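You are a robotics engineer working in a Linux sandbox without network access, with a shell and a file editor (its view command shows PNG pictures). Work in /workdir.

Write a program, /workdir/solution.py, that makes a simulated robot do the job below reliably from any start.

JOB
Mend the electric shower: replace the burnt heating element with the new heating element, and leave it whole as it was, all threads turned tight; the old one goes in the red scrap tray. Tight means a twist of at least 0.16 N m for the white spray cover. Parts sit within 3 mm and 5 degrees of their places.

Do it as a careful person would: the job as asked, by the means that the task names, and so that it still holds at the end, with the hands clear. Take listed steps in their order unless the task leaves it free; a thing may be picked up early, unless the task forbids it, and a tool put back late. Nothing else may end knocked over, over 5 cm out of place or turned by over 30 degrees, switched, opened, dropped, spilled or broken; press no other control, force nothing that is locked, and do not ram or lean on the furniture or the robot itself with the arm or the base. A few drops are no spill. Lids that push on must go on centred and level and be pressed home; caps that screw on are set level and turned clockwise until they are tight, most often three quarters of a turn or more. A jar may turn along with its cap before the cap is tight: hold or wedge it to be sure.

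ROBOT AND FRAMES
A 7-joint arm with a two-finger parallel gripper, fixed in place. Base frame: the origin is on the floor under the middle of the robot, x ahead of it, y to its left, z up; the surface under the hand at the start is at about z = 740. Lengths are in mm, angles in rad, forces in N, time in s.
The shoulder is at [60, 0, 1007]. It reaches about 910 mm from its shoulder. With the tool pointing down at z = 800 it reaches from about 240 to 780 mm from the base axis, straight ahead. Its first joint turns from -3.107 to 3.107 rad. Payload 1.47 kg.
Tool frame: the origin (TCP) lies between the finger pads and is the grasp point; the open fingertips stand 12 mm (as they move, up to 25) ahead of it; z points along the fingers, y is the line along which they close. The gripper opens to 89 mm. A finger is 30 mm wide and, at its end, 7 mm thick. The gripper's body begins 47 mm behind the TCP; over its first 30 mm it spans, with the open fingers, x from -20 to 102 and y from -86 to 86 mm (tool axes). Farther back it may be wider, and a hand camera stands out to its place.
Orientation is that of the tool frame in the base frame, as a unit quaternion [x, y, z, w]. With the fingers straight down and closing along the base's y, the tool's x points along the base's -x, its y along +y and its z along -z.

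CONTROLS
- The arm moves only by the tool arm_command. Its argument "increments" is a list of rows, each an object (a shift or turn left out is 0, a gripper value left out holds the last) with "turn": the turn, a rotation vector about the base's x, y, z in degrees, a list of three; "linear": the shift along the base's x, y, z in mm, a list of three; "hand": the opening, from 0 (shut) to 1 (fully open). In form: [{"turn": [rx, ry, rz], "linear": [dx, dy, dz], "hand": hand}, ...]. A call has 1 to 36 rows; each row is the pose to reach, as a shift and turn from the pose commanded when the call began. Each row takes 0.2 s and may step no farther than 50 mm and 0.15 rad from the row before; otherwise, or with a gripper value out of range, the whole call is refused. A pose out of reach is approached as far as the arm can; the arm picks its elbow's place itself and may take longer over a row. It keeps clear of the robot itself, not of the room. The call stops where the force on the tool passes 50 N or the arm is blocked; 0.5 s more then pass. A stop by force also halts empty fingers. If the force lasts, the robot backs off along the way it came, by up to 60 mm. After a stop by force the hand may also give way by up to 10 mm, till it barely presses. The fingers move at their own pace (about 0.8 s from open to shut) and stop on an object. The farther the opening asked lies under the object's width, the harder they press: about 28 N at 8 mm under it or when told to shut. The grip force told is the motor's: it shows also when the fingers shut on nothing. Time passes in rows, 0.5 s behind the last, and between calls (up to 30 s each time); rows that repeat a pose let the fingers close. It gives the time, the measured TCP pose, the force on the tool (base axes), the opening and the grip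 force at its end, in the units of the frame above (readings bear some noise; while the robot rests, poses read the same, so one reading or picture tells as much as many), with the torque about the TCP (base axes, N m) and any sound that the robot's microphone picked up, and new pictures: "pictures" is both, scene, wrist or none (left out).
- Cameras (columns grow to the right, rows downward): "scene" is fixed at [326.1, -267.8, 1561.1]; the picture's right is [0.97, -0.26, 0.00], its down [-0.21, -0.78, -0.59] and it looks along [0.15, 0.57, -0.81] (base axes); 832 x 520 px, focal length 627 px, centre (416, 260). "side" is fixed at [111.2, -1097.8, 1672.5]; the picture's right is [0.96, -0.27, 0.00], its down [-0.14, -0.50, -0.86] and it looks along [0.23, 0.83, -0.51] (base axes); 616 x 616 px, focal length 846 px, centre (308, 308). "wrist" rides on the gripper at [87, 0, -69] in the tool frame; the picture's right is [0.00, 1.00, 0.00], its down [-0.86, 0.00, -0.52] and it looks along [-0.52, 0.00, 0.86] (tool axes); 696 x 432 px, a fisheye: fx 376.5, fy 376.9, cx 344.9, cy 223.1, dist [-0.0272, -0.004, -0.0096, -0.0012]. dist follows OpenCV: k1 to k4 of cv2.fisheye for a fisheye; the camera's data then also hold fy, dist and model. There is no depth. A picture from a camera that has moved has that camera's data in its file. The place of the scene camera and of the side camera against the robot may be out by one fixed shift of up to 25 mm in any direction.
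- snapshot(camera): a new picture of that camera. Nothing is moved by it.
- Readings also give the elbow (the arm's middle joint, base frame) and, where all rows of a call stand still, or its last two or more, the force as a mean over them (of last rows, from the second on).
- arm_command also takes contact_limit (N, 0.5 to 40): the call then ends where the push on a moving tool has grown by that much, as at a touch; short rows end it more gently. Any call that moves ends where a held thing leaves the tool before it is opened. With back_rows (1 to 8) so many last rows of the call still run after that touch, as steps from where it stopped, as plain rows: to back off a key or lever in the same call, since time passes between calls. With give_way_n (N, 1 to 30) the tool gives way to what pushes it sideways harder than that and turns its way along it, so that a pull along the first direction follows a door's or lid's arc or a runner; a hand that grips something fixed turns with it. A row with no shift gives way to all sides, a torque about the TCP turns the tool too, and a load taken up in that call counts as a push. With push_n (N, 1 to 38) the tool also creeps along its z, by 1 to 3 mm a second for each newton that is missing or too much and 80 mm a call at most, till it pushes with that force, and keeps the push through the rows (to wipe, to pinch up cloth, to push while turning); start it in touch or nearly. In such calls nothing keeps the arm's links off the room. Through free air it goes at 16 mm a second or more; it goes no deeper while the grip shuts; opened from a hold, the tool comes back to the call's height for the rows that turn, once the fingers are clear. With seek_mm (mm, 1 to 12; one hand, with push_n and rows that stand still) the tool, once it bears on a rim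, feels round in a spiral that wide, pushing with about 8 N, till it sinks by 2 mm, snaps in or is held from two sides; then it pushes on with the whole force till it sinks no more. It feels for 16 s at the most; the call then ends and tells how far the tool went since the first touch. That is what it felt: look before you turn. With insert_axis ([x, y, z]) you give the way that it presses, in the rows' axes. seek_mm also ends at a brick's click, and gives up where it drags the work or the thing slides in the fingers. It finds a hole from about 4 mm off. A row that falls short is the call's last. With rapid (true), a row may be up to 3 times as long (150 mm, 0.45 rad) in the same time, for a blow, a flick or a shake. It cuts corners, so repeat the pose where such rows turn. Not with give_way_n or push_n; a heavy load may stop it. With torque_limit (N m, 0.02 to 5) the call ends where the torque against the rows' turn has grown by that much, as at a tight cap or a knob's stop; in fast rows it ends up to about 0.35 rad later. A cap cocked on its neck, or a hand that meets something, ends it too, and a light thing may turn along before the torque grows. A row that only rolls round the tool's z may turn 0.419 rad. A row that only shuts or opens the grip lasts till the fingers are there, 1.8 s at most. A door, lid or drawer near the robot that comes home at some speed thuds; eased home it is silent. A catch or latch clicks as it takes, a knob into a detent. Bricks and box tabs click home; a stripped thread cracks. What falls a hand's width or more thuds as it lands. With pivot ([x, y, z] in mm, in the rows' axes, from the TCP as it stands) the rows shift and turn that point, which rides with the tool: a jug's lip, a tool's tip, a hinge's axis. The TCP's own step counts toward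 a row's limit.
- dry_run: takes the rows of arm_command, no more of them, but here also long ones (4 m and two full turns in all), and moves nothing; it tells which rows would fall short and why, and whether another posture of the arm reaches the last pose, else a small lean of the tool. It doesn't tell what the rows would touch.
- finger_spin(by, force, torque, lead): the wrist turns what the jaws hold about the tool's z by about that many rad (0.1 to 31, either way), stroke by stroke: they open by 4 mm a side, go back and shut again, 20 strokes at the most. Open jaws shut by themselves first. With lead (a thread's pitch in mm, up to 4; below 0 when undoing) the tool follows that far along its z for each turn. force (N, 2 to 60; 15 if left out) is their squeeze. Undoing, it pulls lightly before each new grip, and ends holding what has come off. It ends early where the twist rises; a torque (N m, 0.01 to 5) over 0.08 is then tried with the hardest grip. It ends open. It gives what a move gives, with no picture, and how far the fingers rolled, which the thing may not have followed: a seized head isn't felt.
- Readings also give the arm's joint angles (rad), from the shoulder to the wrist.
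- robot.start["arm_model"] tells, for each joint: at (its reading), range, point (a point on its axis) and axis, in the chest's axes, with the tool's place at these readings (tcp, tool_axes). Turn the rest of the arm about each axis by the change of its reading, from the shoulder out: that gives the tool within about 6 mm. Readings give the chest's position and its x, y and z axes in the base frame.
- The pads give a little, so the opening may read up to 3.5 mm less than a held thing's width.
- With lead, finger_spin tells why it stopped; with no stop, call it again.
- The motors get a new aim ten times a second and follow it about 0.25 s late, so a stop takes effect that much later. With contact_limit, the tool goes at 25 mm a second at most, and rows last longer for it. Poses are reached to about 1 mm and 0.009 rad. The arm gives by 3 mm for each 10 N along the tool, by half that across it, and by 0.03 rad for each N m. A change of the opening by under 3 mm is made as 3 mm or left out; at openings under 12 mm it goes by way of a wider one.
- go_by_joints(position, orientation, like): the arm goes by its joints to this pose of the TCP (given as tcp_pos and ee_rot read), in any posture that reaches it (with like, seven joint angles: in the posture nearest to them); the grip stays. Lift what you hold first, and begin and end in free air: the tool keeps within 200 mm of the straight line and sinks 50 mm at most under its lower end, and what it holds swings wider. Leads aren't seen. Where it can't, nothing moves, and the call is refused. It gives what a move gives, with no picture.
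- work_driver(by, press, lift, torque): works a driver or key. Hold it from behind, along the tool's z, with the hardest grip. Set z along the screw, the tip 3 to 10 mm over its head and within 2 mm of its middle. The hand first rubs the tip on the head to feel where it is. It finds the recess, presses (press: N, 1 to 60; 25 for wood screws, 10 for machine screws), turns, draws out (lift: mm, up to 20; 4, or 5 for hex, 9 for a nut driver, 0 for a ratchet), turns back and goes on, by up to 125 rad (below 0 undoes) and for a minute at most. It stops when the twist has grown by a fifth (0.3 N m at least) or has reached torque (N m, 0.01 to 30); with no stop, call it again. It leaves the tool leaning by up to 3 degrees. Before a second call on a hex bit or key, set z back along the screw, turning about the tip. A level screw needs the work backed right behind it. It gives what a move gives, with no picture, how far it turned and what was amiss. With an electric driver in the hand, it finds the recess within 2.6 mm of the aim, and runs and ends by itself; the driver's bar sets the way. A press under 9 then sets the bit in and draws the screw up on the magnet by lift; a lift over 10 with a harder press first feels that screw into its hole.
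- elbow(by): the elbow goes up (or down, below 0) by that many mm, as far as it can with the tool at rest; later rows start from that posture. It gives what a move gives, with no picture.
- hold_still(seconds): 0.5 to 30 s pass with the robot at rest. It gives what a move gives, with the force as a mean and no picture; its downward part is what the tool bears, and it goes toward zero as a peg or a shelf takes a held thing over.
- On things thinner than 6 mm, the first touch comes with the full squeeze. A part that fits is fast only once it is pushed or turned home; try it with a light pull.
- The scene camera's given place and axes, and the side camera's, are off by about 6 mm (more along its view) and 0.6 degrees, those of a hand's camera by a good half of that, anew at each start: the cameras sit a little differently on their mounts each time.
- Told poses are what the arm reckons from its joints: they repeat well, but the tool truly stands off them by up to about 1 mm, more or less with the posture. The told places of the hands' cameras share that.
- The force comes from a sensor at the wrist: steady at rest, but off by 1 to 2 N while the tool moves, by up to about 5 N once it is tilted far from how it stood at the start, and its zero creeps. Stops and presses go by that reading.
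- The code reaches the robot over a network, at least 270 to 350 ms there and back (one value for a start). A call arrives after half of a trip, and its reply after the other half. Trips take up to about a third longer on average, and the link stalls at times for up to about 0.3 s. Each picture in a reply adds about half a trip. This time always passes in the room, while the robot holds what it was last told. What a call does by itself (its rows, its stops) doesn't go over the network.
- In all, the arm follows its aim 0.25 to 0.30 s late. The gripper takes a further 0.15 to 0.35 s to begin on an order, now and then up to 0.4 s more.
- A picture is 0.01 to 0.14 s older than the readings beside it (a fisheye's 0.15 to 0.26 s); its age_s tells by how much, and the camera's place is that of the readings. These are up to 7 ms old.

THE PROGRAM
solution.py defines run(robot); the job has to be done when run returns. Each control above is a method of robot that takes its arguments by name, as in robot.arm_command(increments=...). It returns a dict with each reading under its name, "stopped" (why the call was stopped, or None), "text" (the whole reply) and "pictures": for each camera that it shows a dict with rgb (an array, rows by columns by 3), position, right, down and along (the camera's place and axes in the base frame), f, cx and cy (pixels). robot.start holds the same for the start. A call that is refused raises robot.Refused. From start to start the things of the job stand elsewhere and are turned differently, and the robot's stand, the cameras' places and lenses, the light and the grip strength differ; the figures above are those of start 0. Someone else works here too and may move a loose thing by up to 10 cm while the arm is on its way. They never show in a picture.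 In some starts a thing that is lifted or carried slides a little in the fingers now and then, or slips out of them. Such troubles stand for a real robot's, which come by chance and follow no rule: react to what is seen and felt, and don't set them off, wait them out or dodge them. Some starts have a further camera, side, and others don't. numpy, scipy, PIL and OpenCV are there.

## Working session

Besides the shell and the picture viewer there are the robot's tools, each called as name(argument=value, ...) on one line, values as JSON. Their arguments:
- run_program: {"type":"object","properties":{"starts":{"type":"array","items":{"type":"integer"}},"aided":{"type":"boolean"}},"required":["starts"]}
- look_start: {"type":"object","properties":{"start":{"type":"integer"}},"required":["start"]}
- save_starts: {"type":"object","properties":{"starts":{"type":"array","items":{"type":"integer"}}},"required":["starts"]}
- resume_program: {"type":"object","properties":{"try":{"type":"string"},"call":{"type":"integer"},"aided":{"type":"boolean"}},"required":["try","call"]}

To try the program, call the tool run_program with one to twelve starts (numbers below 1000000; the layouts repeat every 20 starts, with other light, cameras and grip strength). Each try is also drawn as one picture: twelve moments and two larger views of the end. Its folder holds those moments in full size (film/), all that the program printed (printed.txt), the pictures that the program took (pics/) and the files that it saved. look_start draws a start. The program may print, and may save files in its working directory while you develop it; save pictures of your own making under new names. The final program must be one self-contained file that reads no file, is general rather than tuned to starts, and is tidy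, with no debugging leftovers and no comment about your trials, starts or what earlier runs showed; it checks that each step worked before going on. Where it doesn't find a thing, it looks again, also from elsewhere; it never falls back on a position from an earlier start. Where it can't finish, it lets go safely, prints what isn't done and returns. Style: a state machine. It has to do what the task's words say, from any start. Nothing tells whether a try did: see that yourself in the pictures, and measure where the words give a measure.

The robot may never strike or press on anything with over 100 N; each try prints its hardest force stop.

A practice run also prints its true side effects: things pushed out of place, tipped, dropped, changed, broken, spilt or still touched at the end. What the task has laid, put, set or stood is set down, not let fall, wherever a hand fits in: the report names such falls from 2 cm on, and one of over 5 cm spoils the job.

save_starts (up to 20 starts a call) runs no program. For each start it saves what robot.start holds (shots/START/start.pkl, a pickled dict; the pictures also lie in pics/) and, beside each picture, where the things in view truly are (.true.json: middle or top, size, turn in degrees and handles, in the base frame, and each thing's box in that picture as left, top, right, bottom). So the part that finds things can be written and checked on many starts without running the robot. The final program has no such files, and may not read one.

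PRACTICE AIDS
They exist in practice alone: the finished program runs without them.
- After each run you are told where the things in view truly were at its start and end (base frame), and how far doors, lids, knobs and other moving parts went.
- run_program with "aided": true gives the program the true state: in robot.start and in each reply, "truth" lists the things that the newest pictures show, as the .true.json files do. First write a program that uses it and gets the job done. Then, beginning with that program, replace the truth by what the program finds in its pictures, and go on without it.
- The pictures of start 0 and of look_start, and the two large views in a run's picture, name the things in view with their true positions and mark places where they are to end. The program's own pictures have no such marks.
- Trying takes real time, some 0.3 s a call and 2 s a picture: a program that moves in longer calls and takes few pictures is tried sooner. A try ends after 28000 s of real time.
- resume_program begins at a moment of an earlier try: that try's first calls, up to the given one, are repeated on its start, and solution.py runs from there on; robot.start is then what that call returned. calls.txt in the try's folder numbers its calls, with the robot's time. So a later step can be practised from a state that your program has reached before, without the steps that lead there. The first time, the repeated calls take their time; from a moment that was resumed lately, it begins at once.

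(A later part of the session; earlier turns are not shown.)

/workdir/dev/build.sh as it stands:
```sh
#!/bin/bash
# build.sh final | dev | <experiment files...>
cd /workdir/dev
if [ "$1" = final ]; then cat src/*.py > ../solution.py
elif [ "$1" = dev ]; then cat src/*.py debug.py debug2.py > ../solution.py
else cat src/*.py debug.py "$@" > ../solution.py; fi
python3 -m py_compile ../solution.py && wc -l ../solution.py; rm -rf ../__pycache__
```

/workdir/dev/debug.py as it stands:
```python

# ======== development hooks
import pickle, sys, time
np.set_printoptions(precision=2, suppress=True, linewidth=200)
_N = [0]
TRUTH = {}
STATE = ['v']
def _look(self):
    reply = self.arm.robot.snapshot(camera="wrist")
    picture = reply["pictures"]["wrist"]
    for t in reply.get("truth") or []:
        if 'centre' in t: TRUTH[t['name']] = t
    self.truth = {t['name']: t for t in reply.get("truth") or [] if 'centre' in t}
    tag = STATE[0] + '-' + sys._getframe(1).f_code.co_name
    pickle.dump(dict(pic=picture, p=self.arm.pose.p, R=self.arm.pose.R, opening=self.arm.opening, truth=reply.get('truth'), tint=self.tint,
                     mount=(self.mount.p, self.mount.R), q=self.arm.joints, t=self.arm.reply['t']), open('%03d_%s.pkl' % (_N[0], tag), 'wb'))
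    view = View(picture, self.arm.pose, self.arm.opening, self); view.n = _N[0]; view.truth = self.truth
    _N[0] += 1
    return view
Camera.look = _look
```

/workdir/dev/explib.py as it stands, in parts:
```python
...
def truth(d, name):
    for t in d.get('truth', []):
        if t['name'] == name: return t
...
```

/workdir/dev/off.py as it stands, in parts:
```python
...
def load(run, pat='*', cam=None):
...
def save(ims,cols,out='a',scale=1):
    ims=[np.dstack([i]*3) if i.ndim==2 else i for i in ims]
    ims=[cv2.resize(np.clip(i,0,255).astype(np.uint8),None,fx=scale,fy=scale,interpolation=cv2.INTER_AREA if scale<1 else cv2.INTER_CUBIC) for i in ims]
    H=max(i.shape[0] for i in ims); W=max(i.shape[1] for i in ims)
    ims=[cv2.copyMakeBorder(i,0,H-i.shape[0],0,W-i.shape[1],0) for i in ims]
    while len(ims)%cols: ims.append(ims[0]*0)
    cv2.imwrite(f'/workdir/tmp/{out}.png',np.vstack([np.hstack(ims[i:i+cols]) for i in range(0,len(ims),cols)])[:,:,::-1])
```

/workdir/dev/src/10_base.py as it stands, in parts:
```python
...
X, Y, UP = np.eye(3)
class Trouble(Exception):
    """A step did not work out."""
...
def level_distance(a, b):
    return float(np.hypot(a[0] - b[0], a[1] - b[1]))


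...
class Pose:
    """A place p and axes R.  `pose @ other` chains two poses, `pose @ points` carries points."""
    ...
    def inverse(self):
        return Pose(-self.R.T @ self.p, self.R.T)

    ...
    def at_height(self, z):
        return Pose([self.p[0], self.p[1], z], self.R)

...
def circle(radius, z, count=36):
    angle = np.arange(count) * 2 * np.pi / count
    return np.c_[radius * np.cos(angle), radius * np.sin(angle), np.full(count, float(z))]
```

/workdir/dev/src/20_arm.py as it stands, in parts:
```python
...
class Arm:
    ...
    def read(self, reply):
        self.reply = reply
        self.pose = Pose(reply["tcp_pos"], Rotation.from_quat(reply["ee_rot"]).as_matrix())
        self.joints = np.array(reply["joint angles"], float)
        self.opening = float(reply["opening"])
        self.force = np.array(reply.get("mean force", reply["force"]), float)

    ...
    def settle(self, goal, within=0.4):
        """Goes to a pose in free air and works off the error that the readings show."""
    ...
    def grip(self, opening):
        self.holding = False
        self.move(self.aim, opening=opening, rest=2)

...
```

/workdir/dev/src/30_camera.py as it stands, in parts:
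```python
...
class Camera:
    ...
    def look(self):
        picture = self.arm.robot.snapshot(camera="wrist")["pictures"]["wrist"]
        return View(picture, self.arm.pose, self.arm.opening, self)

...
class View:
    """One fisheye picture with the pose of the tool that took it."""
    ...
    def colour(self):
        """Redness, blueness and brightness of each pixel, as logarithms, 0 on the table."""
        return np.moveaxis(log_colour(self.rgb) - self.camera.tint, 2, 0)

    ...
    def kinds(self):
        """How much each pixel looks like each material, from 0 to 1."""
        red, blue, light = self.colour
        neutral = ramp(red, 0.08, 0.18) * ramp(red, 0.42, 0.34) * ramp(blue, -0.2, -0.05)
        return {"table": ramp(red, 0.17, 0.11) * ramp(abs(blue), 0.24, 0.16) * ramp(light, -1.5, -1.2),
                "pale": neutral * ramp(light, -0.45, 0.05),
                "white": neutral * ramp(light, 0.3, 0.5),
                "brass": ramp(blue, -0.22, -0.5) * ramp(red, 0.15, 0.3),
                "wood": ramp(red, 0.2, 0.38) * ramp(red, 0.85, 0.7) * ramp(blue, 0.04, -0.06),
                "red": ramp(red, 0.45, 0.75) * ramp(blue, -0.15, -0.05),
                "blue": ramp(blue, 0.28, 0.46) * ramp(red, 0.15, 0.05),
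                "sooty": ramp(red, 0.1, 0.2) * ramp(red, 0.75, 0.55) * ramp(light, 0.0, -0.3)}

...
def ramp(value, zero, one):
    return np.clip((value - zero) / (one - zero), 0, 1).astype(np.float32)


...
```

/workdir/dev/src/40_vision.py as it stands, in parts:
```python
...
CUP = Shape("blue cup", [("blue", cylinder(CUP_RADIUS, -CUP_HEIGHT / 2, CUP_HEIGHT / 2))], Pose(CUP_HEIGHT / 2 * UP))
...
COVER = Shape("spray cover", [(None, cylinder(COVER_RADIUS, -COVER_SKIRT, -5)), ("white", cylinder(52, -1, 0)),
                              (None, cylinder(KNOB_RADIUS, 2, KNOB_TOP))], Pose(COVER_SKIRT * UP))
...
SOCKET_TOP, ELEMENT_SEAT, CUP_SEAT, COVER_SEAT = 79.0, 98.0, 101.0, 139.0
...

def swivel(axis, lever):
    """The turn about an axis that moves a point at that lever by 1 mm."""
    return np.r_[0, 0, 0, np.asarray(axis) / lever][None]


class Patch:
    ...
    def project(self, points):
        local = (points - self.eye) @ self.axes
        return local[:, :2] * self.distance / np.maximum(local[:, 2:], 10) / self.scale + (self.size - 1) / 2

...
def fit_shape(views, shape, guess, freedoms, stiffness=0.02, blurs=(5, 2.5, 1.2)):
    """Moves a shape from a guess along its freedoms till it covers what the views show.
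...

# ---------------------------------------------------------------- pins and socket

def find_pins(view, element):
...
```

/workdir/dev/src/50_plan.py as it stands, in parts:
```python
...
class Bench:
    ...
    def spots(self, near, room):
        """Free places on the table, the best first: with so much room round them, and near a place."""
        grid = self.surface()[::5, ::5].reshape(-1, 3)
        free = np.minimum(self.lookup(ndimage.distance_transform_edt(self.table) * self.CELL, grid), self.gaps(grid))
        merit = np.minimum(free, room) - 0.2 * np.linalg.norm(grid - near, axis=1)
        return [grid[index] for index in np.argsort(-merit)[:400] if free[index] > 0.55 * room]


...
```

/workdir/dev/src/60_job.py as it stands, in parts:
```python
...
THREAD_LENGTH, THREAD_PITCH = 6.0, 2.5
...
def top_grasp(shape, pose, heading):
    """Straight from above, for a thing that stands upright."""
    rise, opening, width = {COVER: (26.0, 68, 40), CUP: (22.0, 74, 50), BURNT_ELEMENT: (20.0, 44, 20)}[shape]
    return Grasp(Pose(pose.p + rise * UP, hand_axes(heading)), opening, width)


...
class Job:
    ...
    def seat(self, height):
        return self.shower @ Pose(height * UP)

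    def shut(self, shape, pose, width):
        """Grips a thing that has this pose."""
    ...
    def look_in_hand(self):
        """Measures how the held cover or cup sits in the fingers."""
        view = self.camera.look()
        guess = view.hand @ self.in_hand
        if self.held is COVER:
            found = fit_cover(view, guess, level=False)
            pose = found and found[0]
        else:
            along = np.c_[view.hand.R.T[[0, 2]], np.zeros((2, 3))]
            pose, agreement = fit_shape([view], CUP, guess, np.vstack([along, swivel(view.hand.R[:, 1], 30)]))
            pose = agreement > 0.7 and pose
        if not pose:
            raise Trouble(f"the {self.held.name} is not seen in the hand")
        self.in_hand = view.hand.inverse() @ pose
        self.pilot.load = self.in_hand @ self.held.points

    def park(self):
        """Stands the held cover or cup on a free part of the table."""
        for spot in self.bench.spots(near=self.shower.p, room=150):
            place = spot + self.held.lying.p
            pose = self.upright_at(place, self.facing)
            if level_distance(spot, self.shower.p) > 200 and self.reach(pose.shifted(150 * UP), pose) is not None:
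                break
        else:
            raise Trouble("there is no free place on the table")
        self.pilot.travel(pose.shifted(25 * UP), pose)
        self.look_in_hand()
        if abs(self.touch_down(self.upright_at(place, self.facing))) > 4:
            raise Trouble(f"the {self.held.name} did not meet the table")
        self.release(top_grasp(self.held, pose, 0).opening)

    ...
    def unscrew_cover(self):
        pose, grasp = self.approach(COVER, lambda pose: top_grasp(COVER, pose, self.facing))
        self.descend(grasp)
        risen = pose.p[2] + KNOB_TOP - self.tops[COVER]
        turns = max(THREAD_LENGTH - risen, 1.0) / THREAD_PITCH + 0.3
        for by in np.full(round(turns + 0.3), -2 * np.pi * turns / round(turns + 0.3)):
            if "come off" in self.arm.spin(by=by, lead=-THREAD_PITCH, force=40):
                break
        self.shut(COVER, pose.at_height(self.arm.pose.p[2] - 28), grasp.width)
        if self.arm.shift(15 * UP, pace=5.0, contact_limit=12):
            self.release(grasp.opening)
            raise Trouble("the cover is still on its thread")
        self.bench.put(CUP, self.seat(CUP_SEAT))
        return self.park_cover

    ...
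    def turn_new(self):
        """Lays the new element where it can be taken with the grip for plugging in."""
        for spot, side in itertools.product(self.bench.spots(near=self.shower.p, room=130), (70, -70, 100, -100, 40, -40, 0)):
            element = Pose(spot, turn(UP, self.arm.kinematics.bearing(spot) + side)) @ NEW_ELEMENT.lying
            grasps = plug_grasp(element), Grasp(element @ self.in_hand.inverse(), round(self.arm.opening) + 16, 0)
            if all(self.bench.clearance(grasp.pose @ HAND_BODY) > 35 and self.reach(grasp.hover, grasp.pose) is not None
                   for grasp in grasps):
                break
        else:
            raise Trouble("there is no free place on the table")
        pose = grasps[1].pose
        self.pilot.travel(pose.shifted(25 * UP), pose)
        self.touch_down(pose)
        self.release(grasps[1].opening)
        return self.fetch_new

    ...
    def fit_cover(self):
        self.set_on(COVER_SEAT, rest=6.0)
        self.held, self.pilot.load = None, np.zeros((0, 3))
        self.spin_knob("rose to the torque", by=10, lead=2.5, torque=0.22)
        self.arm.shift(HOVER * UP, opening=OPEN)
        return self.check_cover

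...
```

run_program(starts=[6], aided=true)

```text
start 6: the program ran to its end; ended at 263 s after 65 calls; force stops 0; side effects: shower cup is still touched; picture: runs/023_start6/film.png
truly, at the start (base frame, mm): new heating element middle [434.0, 400.0, 749.0], turned -102.0 degrees; white spray cover middle [570.0, 250.0, 850.0], turned -90.0 degrees; red scrap tray top [527.0, 59.0, 744.0], turned -125.0 degrees; red scrap tray middle [527.0, 59.0, 754.0], turned -125.0 degrees
truly, at the end (base frame, mm): new heating element middle [434.0, 400.0, 749.0], turned -102.0 degrees; blue chamber cup middle [734.0, 11.0, 771.0], turned -43.0 degrees; white spray cover middle [342.0, 211.0, 787.0], turned 63.0 degrees; burnt heating element middle [570.0, 250.0, 838.0], turned -90.0 degrees; red scrap tray top [527.0, 59.0, 744.0], turned -125.0 degrees; red scrap tray middle [527.0, 59.0, 754.0], turned -125.0 degrees; leaflet middle [853.0, 424.0, 873.0], turned -91.0 degrees
== survey t=0 call 0
   measure 3 spray cover at [567.  247.5 851.8] tilt 0.0 err [-3.  -2.5  1.8] (yaw -90.0 tilt 0) 
   measure 6 scrap tray at [524.1  55.6 756.3] tilt 0.0 agree 0.93
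   measure 6 element board at [507.9 437.2 751.3] tilt 0.0 err [-2.1 -2.8  2.3] (yaw -90.0 tilt 0) agree 0.94
   measure 6 new heating element at [431.3 397.4 751.3] tilt 90.0 err [-2.7 -2.6  2.3] (yaw -102.0 tilt 90) agree 0.75
   shower [566.98 247.53 742.32] 0.12
== gauge t=24 call 14
   touch -2.4 [566.7 247.9 918.9] F [-0.7 -0.4  0.7]
   calibrated [568.89 249.44 878.9 ] [ 86.08  -2.2  -65.18]
   measure 11 scrap tray at [526.6  56.2 753.9] tilt 0.0 err [-0.4 -2.8 -0.1] (yaw -125.0 tilt 0) agree 0.94
   measure 11 element board at [508.2 438.2 748.9] tilt 0.0 err [-1.8 -1.8 -0.1] (yaw -90.0 tilt 0) agree 0.93
   measure 11 new heating element at [431.7 398.  748.9] tilt 90.0 err [-2.3 -2.  -0.1] (yaw -102.0 tilt 90) agree 0.74
   shower [568.89 249.44 739.9 ] 0.18
== unscrew_cover t=75 call 35
   measure 15 spray cover at [569.3 249.3 849.4] tilt 0.0 err [-0.7 -0.7 -0.6] (yaw -90.0 tilt 0) 
   spin -5.679923064684416 [569.6 249.8 908.3] fingers rolled: -5.672 | strokes: 4
   spin -5.679923064684416 [569.  250.3 911.9] fingers rolled: -5.672 | strokes: 3
   spin -5.679923064684416 [569.3 250.3 915.6] fingers rolled: -5.672 | strokes: 5
   shut spray cover 39.7 gf 27.4 p [569.1 250.3 915.7]
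== park_cover t=223 call 45
   in hand 16 [-0.06  0.14 30.57] axis [-1.27  0.55] at [339.9 210.1 809.3] tilt 0.0 err [-1.1 -0.9  0.3] (yaw 63.0 tilt 0) 0.74
   touch 0.7 [341.1 210.6 848.2] F [-0.6  0.2  0.2]
== pull_cup t=237 call 52
   touch 0.3 [569.7 250.  894.2] F [-0.9 -0.3  0.7]
   shut blue cup 49.7 gf 27.6 p [568.6 249.8 863.2]
   HEARD  pop t 256.2 call 61 [568.7 249.3 892.8]
== park_cup t=256 call 61
   in hand 17 [-10.47   0.4   30.04] axis [-4.84 -0.11] at [728.8   9.4 787.1] tilt 5.4 err [-12.2  -0.6  -8.9] (yaw -90.0 tilt 0) 0.86
   touch 11.2 [747.9  11.  811.2] F [ 0.3 -0.1  1.3]
!! TROUBLE park_cup Trouble the blue cup did not meet the table | p [747.9  11.  811.2] op 49.1 q [-0.06  1.03  0.15  0.93 -0.13  1.25  0.06] call 64 ['park_cup', 'park']
not done: park_cup the blue cup did not meet the table
```

```bash
cd /workdir/dev; cat > v1.py <<'EOF'
from off import *
v=load('023_start6',[17])[0]
k=v.kinds['blue']*255
g=v.hand@Pose([0,0,22],np.diag([1,-1,-1]))
im=v.rgb*1.4
for p in v.project(g@CUP.points): cv2.circle(im,tuple(p.round().astype(int)),1,(255,255,0),-1)
save([im,np.dstack([k,k,v.clear*100])],2,scale=1.1)
print(v.colour[:,[240,280,330,370,410],345].T)
EOF
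python3 v1.py
```

```text
[[-0.33  0.45 -1.02]
 [-0.43  0.44 -1.09]
 [-0.14  0.48 -0.63]
 [-0.04  0.5  -0.31]
 [-0.06  0.48  0.06]]
```

View /workdir/tmp/a.png

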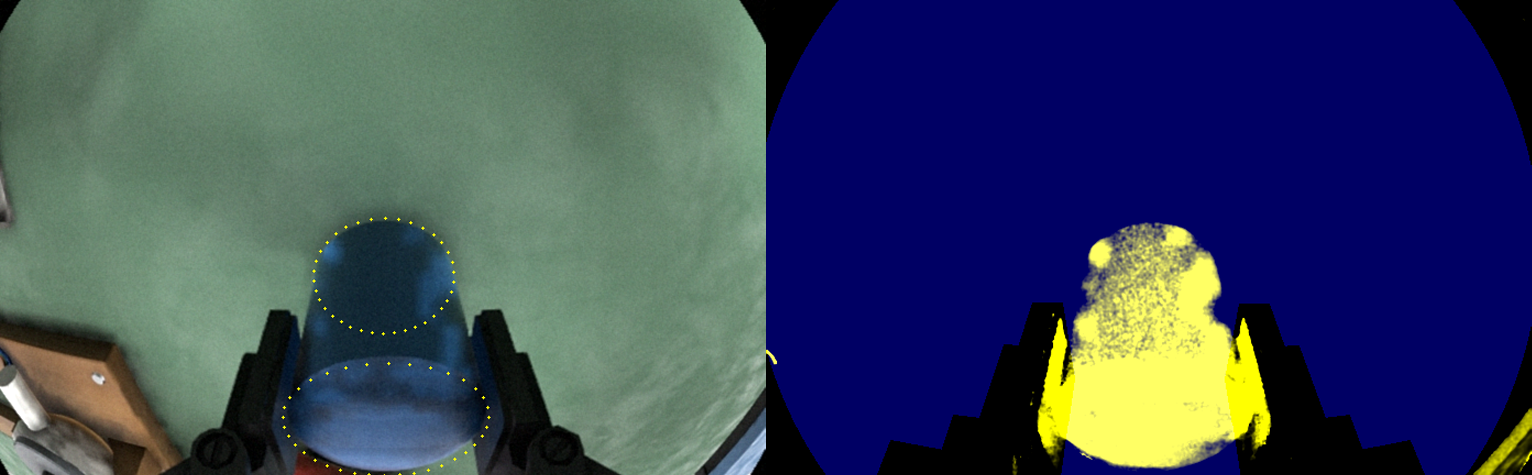

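```bash
cd /workdir/dev; cat > v1.py <<'EOF'
from off import *
v=load('023_start6',[17])[0]
for r in (230,270): print(v.colour[:,r,272:304:2])
print(v.colour[:,190:214:2,345]); print(v.colour[:,415:432:1,345])
red,blue,light=v.colour
k=ramp(blue-red,.12,.32)*255
save([np.clip(blue*300+50,0,255),np.clip((blue-red)*300+50,0,255),k,v.rgb*2.],2,scale=1.1)
EOF
python3 v1.py
```

```text
[[ 0.   -0.   -0.02 -0.03 -0.03 -0.03 -0.02 -0.01 -0.01 -0.03 -0.12 -0.27 -0.37 -0.41 -0.42 -0.43]
 [ 0.01  0.03  0.03  0.01  0.02  0.01  0.01  0.02  0.02  0.07  0.23  0.41  0.49  0.51  0.52  0.52]
 [ 0.04  0.01 -0.04 -0.06 -0.07 -0.09 -0.14 -0.15 -0.18 -0.17 -0.19 -0.14 -0.11 -0.15 -0.19 -0.23]]
[[-0.03 -0.02 -0.02 -0.04 -0.03 -0.07 -0.11 -0.18 -0.2  -0.21 -0.23 -0.31 -0.32 -0.34 -0.33 -0.32]
 [ 0.01  0.02  0.02  0.01  0.04  0.1   0.21  0.26  0.24  0.29  0.33  0.33  0.36  0.37  0.39  0.41]
 [ 0.12  0.11  0.1   0.05 -0.01 -0.23 -0.43 -0.59 -0.62 -0.68 -0.71 -0.73 -0.76 -0.77 -0.84 -0.88]]
[[-0.03 -0.04 -0.04 -0.04 -0.04 -0.09 -0.28 -0.34 -0.3  -0.29 -0.34 -0.35]
 [ 0.03  0.04  0.04  0.05  0.06  0.15  0.33  0.35  0.36  0.38  0.38  0.36]
 [-0.23 -0.3  -0.34 -0.38 -0.38 -0.54 -0.95 -1.01 -0.94 -0.97 -1.01 -0.97]]
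[[-0.03 -0.01  0.01  0.02  0.02  0.03  0.04  0.05  0.06  0.08  0.11  0.16  0.2   0.23  0.26  0.29  0.31]
 [ 0.48  0.48  0.48  0.47  0.46  0.46  0.46  0.46  0.45  0.45  0.43  0.41  0.39  0.38  0.3   0.13  0.06]
 [ 0.21  0.23  0.24  0.26  0.28  0.31  0.32  0.33  0.32  0.3   0.28  0.22  0.03 -0.44 -1.1  -1.45 -1.46]]
```

View /workdir/tmp/a.png

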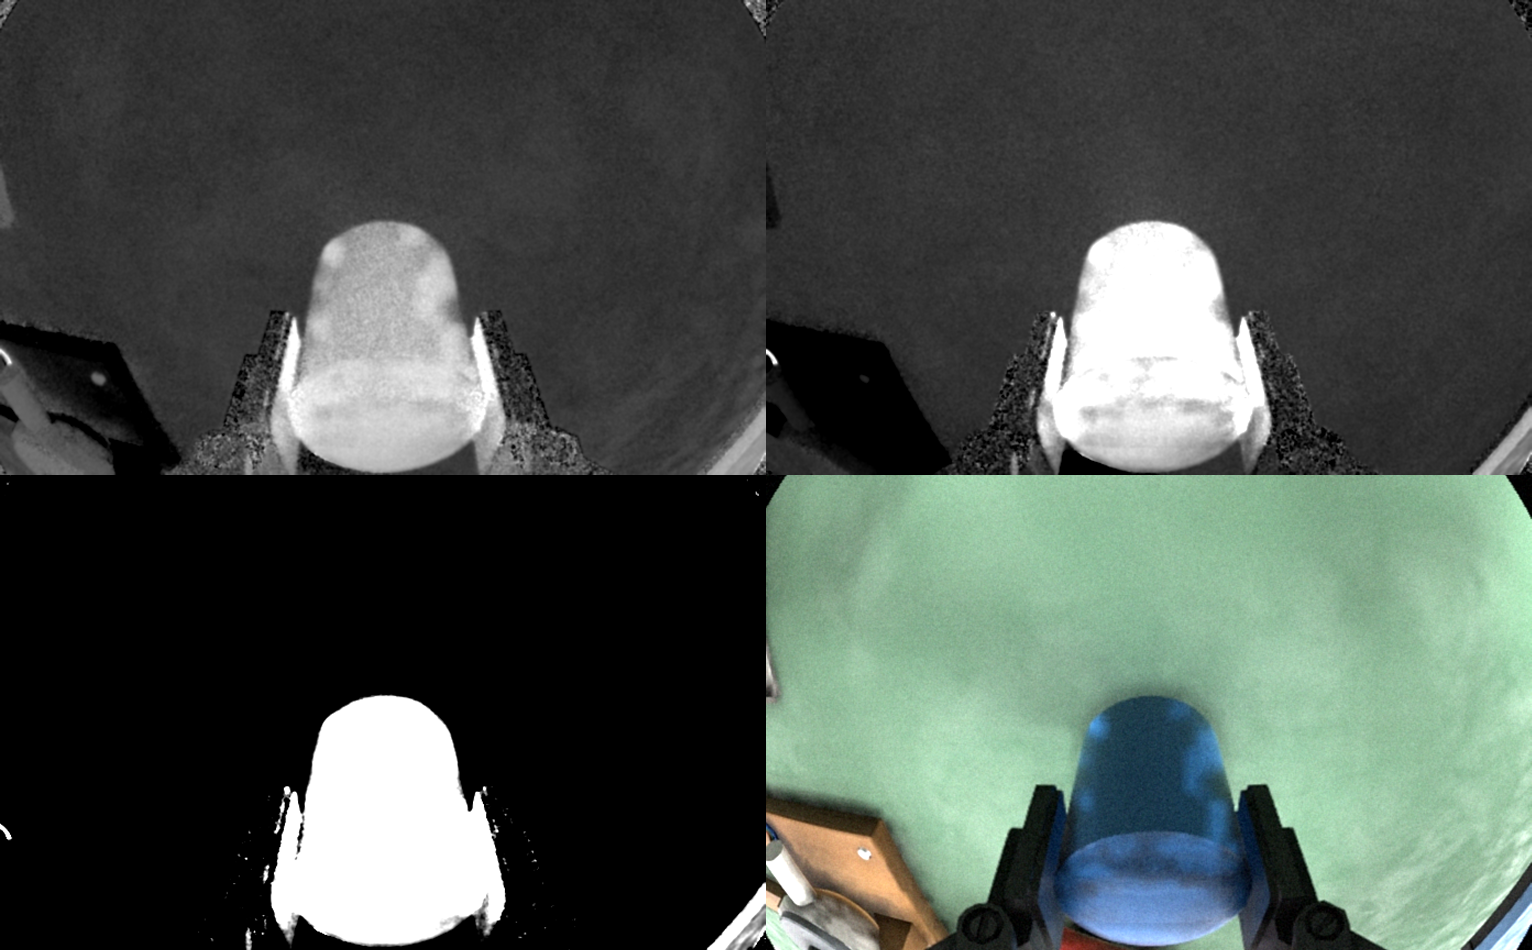

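```bash
cd /workdir/dev; sed -i 's/"blue": ramp(blue, 0.28, 0.46) \* ramp(red, 0.15, 0.05),/"blue": ramp(blue - red, 0.12, 0.36),/' src/30_camera.py; cat > v1.py <<'EOF'
from off import *
v=load('023_start6',[17])[0]
V=[v]
for f in ('016_start6/cup2','016_start6/cup3','016_start6/cup4','006_start6/cup2','006_start6/cup3'):
    d=pickle.load(open(f'../runs/{f}.pkl','rb')); w=View(d['pic'],Pose(d['p'],d['R']),d['opening'],v.camera); w.truth={t['name']:t for t in d['truth'] or [] if 'centre' in t}; V.append(w)
for v in V:
    g=v.hand@Pose([0,0,22],np.diag([1,-1,-1]))
    along = np.c_[v.hand.R.T[[0, 2]], np.zeros((2, 3))]
    t=v.truth.get('blue chamber cup'); print('truth',t and (v.hand.inverse()@t['centre'],t['tilt']),v.opening)
    for st in (0.02,0.5):
        P,a=fit_shape([v],CUP,g,np.vstack([along, swivel(v.hand.R[:, 1], 30)]),stiffness=st)
        h=v.hand.inverse()@P; print('   ',st,h.p,np.degrees(h.R[:2,2]),round(a,2))
EOF
python3 v1.py
```

```text
truth (array([ 1.79, -0.15, 21.22]), 0) 49.7
    0.02 [-3.18 -0.   25.82] [-1.33  0.  ] 0.98
    0.5 [-2.57  0.   25.58] [-0.04  0.  ] 0.98
truth (array([-1.95, -0.81, 24.7 ]), 0) 49.7
    0.02 [-3.98  0.   26.88] [ 1.23 -0.  ] 0.98
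    0.5 [-3.52 -0.   26.61] [1.98 0.  ] 0.98
truth (array([-1.75,  0.19, 23.5 ]), 0) 49.7
    0.02 [-7.    0.   28.23] [-4.01 -0.  ] 0.97
    0.5 [-5.59  0.   27.7 ] [-1.14  0.  ] 0.97
truth (array([-1.55,  0.19, 23.1 ]), 0) 49.7
    0.02 [-5.07  0.   27.67] [-1.62 -0.  ] 0.97
    0.5 [-4.08  0.   27.25] [0.33 0.  ] 0.97
truth (array([ 0.25,  0.05, 23.7 ]), 0) 74.8
    0.02 [-1.03  0.   27.67] [-0.59  0.  ] 0.96
    0.5 [-0.89  0.   27.55] [-0.47  0.  ] 0.96
truth (array([ 0.35, -0.05, 24.  ]), 0) 49.7
    0.02 [-5.22  0.   30.05] [-12.21   0.  ] 0.96
    0.5 [-0.5  0.  29.1] [1.92 0.  ] 0.96
```

```bash
cd /workdir/dev; python3 - <<'EOF'
p='src/40_vision.py'; s=open(p).read()
s=s.replace('''def swivel(axis, lever):
    """The turn about an axis that moves a point at that lever by 1 mm."""
    return np.r_[0, 0, 0, np.asarray(axis) / lever][None]
''','''def swivel(axis, lever, offset=0 * UP):
    """The turn about an axis that moves a point at that lever by 1 mm, for a thing that is offset from the axis."""
    return np.r_[np.cross(axis, offset), axis][None] / lever
''')
s=s.replace('''# ---------------------------------------------------------------- pins and socket
''','''def measure_held(view, shape, in_hand):
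    """The pose in the tool frame of the held cover or cup, or None if the view doesn't show it."""
    hand, guess = view.hand, view.hand @ in_hand
    if shape is COVER:
        found = fit_cover(view, guess, level=False)
        return found and hand.inverse() @ found[0]
    freedoms = np.vstack([np.c_[hand.R.T[[0, 2]], np.zeros((2, 3))], swivel(hand.R[:, 1], 40, guess.p - hand @ (6 * UP))])
    pose, agreement = fit_shape([view], shape, guess, freedoms, stiffness=(30, 0.1, 0.1))
    return hand.inverse() @ pose if agreement > 0.8 else None


# ---------------------------------------------------------------- pins and socket
''')
open(p,'w').write(s)
p='src/60_job.py'; s=open(p).read()
a=s.index("        view = self.camera.look()\n        guess = view.hand"); b=s.index("        self.pilot.load = self.in_hand @ self.held.points")
s=s[:a]+'''        seen = measure_held(self.camera.look(), self.held, self.in_hand)
        if not seen:
            raise Trouble(f"the {self.held.name} is not seen in the hand")
        self.in_hand = seen
'''+s[b:]
s=s.replace('''        self.shut(COVER, pose.at_height(self.arm.pose.p[2] - 28), grasp.width)
''','''        pose = self.seat(COVER_SEAT + THREAD_LENGTH)
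        self.arm.grip(grasp.opening)
        self.arm.settle(top_grasp(COVER, pose, self.facing).pose)
        self.shut(COVER, pose, grasp.width)
''')
s=s.replace("level_distance(spot, self.shower.p) > 200 and self.reach","level_distance(spot, self.shower.p) > 200 and self.reach")
s=s.replace("self.bench.spots(near=self.shower.p, room=150)","self.bench.spots(near=self.shower @ (-200 * X), room=150)").replace("self.bench.spots(near=self.shower.p, room=130)","self.bench.spots(near=self.shower @ (-100 * X), room=130)")
open(p,'w').write(s)
EOF
cat >> v1.py <<'EOF'
for v in V:
    h=measure_held(v,CUP,Pose([0,0,22],np.diag([1,-1,-1]))); print(h.p,np.degrees(h.R[:2,2]))
EOF
python3 v1.py | tail -6; ./build.sh dev
```

```text
[-1.09  0.   25.11] [3.4 0. ]
[-1.79  0.   25.98] [5.74 0.  ]
[-2.06  0.   26.38] [6.41 0.  ]
[-1.65  0.   26.23] [ 5.17 -0.  ]
[-0.45  0.   27.43] [0.72 0.  ]
[-0.57  0.   29.28] [1.95 0.  ]
1393 ../solution.py
```

run_program(starts=[6], aided=true)

```text
start 6: the program ran to its end; ended at 196 s after 46 calls; force stops 0; side effects: none; picture: runs/024_start6/film.png
truly, at the start (base frame, mm): new heating element middle [434.0, 400.0, 749.0], turned -102.0 degrees; white spray cover middle [570.0, 250.0, 850.0], turned -90.0 degrees; red scrap tray top [527.0, 59.0, 744.0], turned -125.0 degrees; red scrap tray middle [527.0, 59.0, 754.0], turned -125.0 degrees
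truly, at the end (base frame, mm): new heating element middle [434.0, 400.0, 749.0], turned -102.0 degrees; white spray cover middle [570.0, 250.0, 856.0], turned 102.0 degrees; red scrap tray top [527.0, 59.0, 744.0], turned -125.0 degrees; red scrap tray middle [527.0, 59.0, 754.0], turned -125.0 degrees; element board middle [510.0, 440.0, 749.0], turned -90.0 degrees; leaflet middle [853.0, 424.0, 873.0], turned -91.0 degrees
== survey t=0 call 0
   measure 3 spray cover at [567.  247.4 851.8] tilt 0.0 err [-3.  -2.6  1.8] (yaw -90.0 tilt 0) 
   measure 6 scrap tray at [524.1  55.9 756.3] tilt 0.0 agree 0.94
   measure 6 element board at [508.  437.  751.3] tilt 0.0 err [-2.  -3.   2.3] (yaw -90.0 tilt 0) agree 0.94
   measure 6 new heating element at [431.4 397.  751.3] tilt 90.0 err [-2.6 -3.   2.3] (yaw -102.0 tilt 90) agree 0.76
   shower [566.98 247.42 742.32] 0.17
== gauge t=24 call 14
   touch -2.3 [566.9 247.4 919. ] F [-0.5  0.2  0.9]
   calibrated [568.93 249.41 879.  ] [ 86.1   -2.3  -65.17]
   measure 11 scrap tray at [526.4  56.4 754. ] tilt 0.0 err [-0.6 -2.6  0. ] (yaw -125.0 tilt 0) agree 0.94
   measure 11 element board at [508.3 438.  749. ] tilt 0.0 err [-1.7 -2.   0. ] (yaw -90.0 tilt 0) agree 0.93
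   measure 11 new heating element at [431.9 397.8 749. ] tilt 90.0 err [-2.1 -2.2  0. ] (yaw -102.0 tilt 90) agree 0.73
   shower [568.93 249.41 740.  ] 0.17
== unscrew_cover t=74 call 35
   measure 15 spray cover at [569.3 249.4 849.4] tilt 0.0 err [-0.7 -0.6 -0.6] (yaw -90.0 tilt 0) 
   spin -5.76208960283206 [569.2 250.  908.2] fingers rolled: -5.76 | strokes: 4
   spin -5.76208960283206 [569.1 249.9 911.4] fingers rolled: -5.76 | strokes: 3
   spin -5.76208960283206 [568.6 250.2 917.7] fingers rolled: -4.363 | strokes: 2 | stopped: it has come off its thread and is still held
!! TROUBLE unscrew_cover Trouble a move fell short: out of reach | p [568.7 250.7 916.2] op 68.0 q [-0.44  1.53  1.94  1.6  -1.52  1.94 -3.06] call 45 ['unscrew_cover', 'settle', 'move', 'trace']
    p_force: 0.1 | joint angles: [-0.443, 1.534, 1.939, 1.599, -1.518, 1.944, -3.06] | elbow: [344.9, -81.0, 1037.1] | out of reach, approached as far as the arm can: row 8 (row 8: joint 7 at its end (1 is at the shoulder); short by 0.0 mm and 0.175 rad) | joints allow a turn about the tool's z of: [6.109, 0.0] | chest position: [-0.1, 0.1, 1007.0] | chest axes: [[1.0, 0.0, 0.0], [0.0, 1.0, 0.0], [0.0, 0.0, 1.0]]
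not done: unscrew_cover a move fell short: out of reach
```

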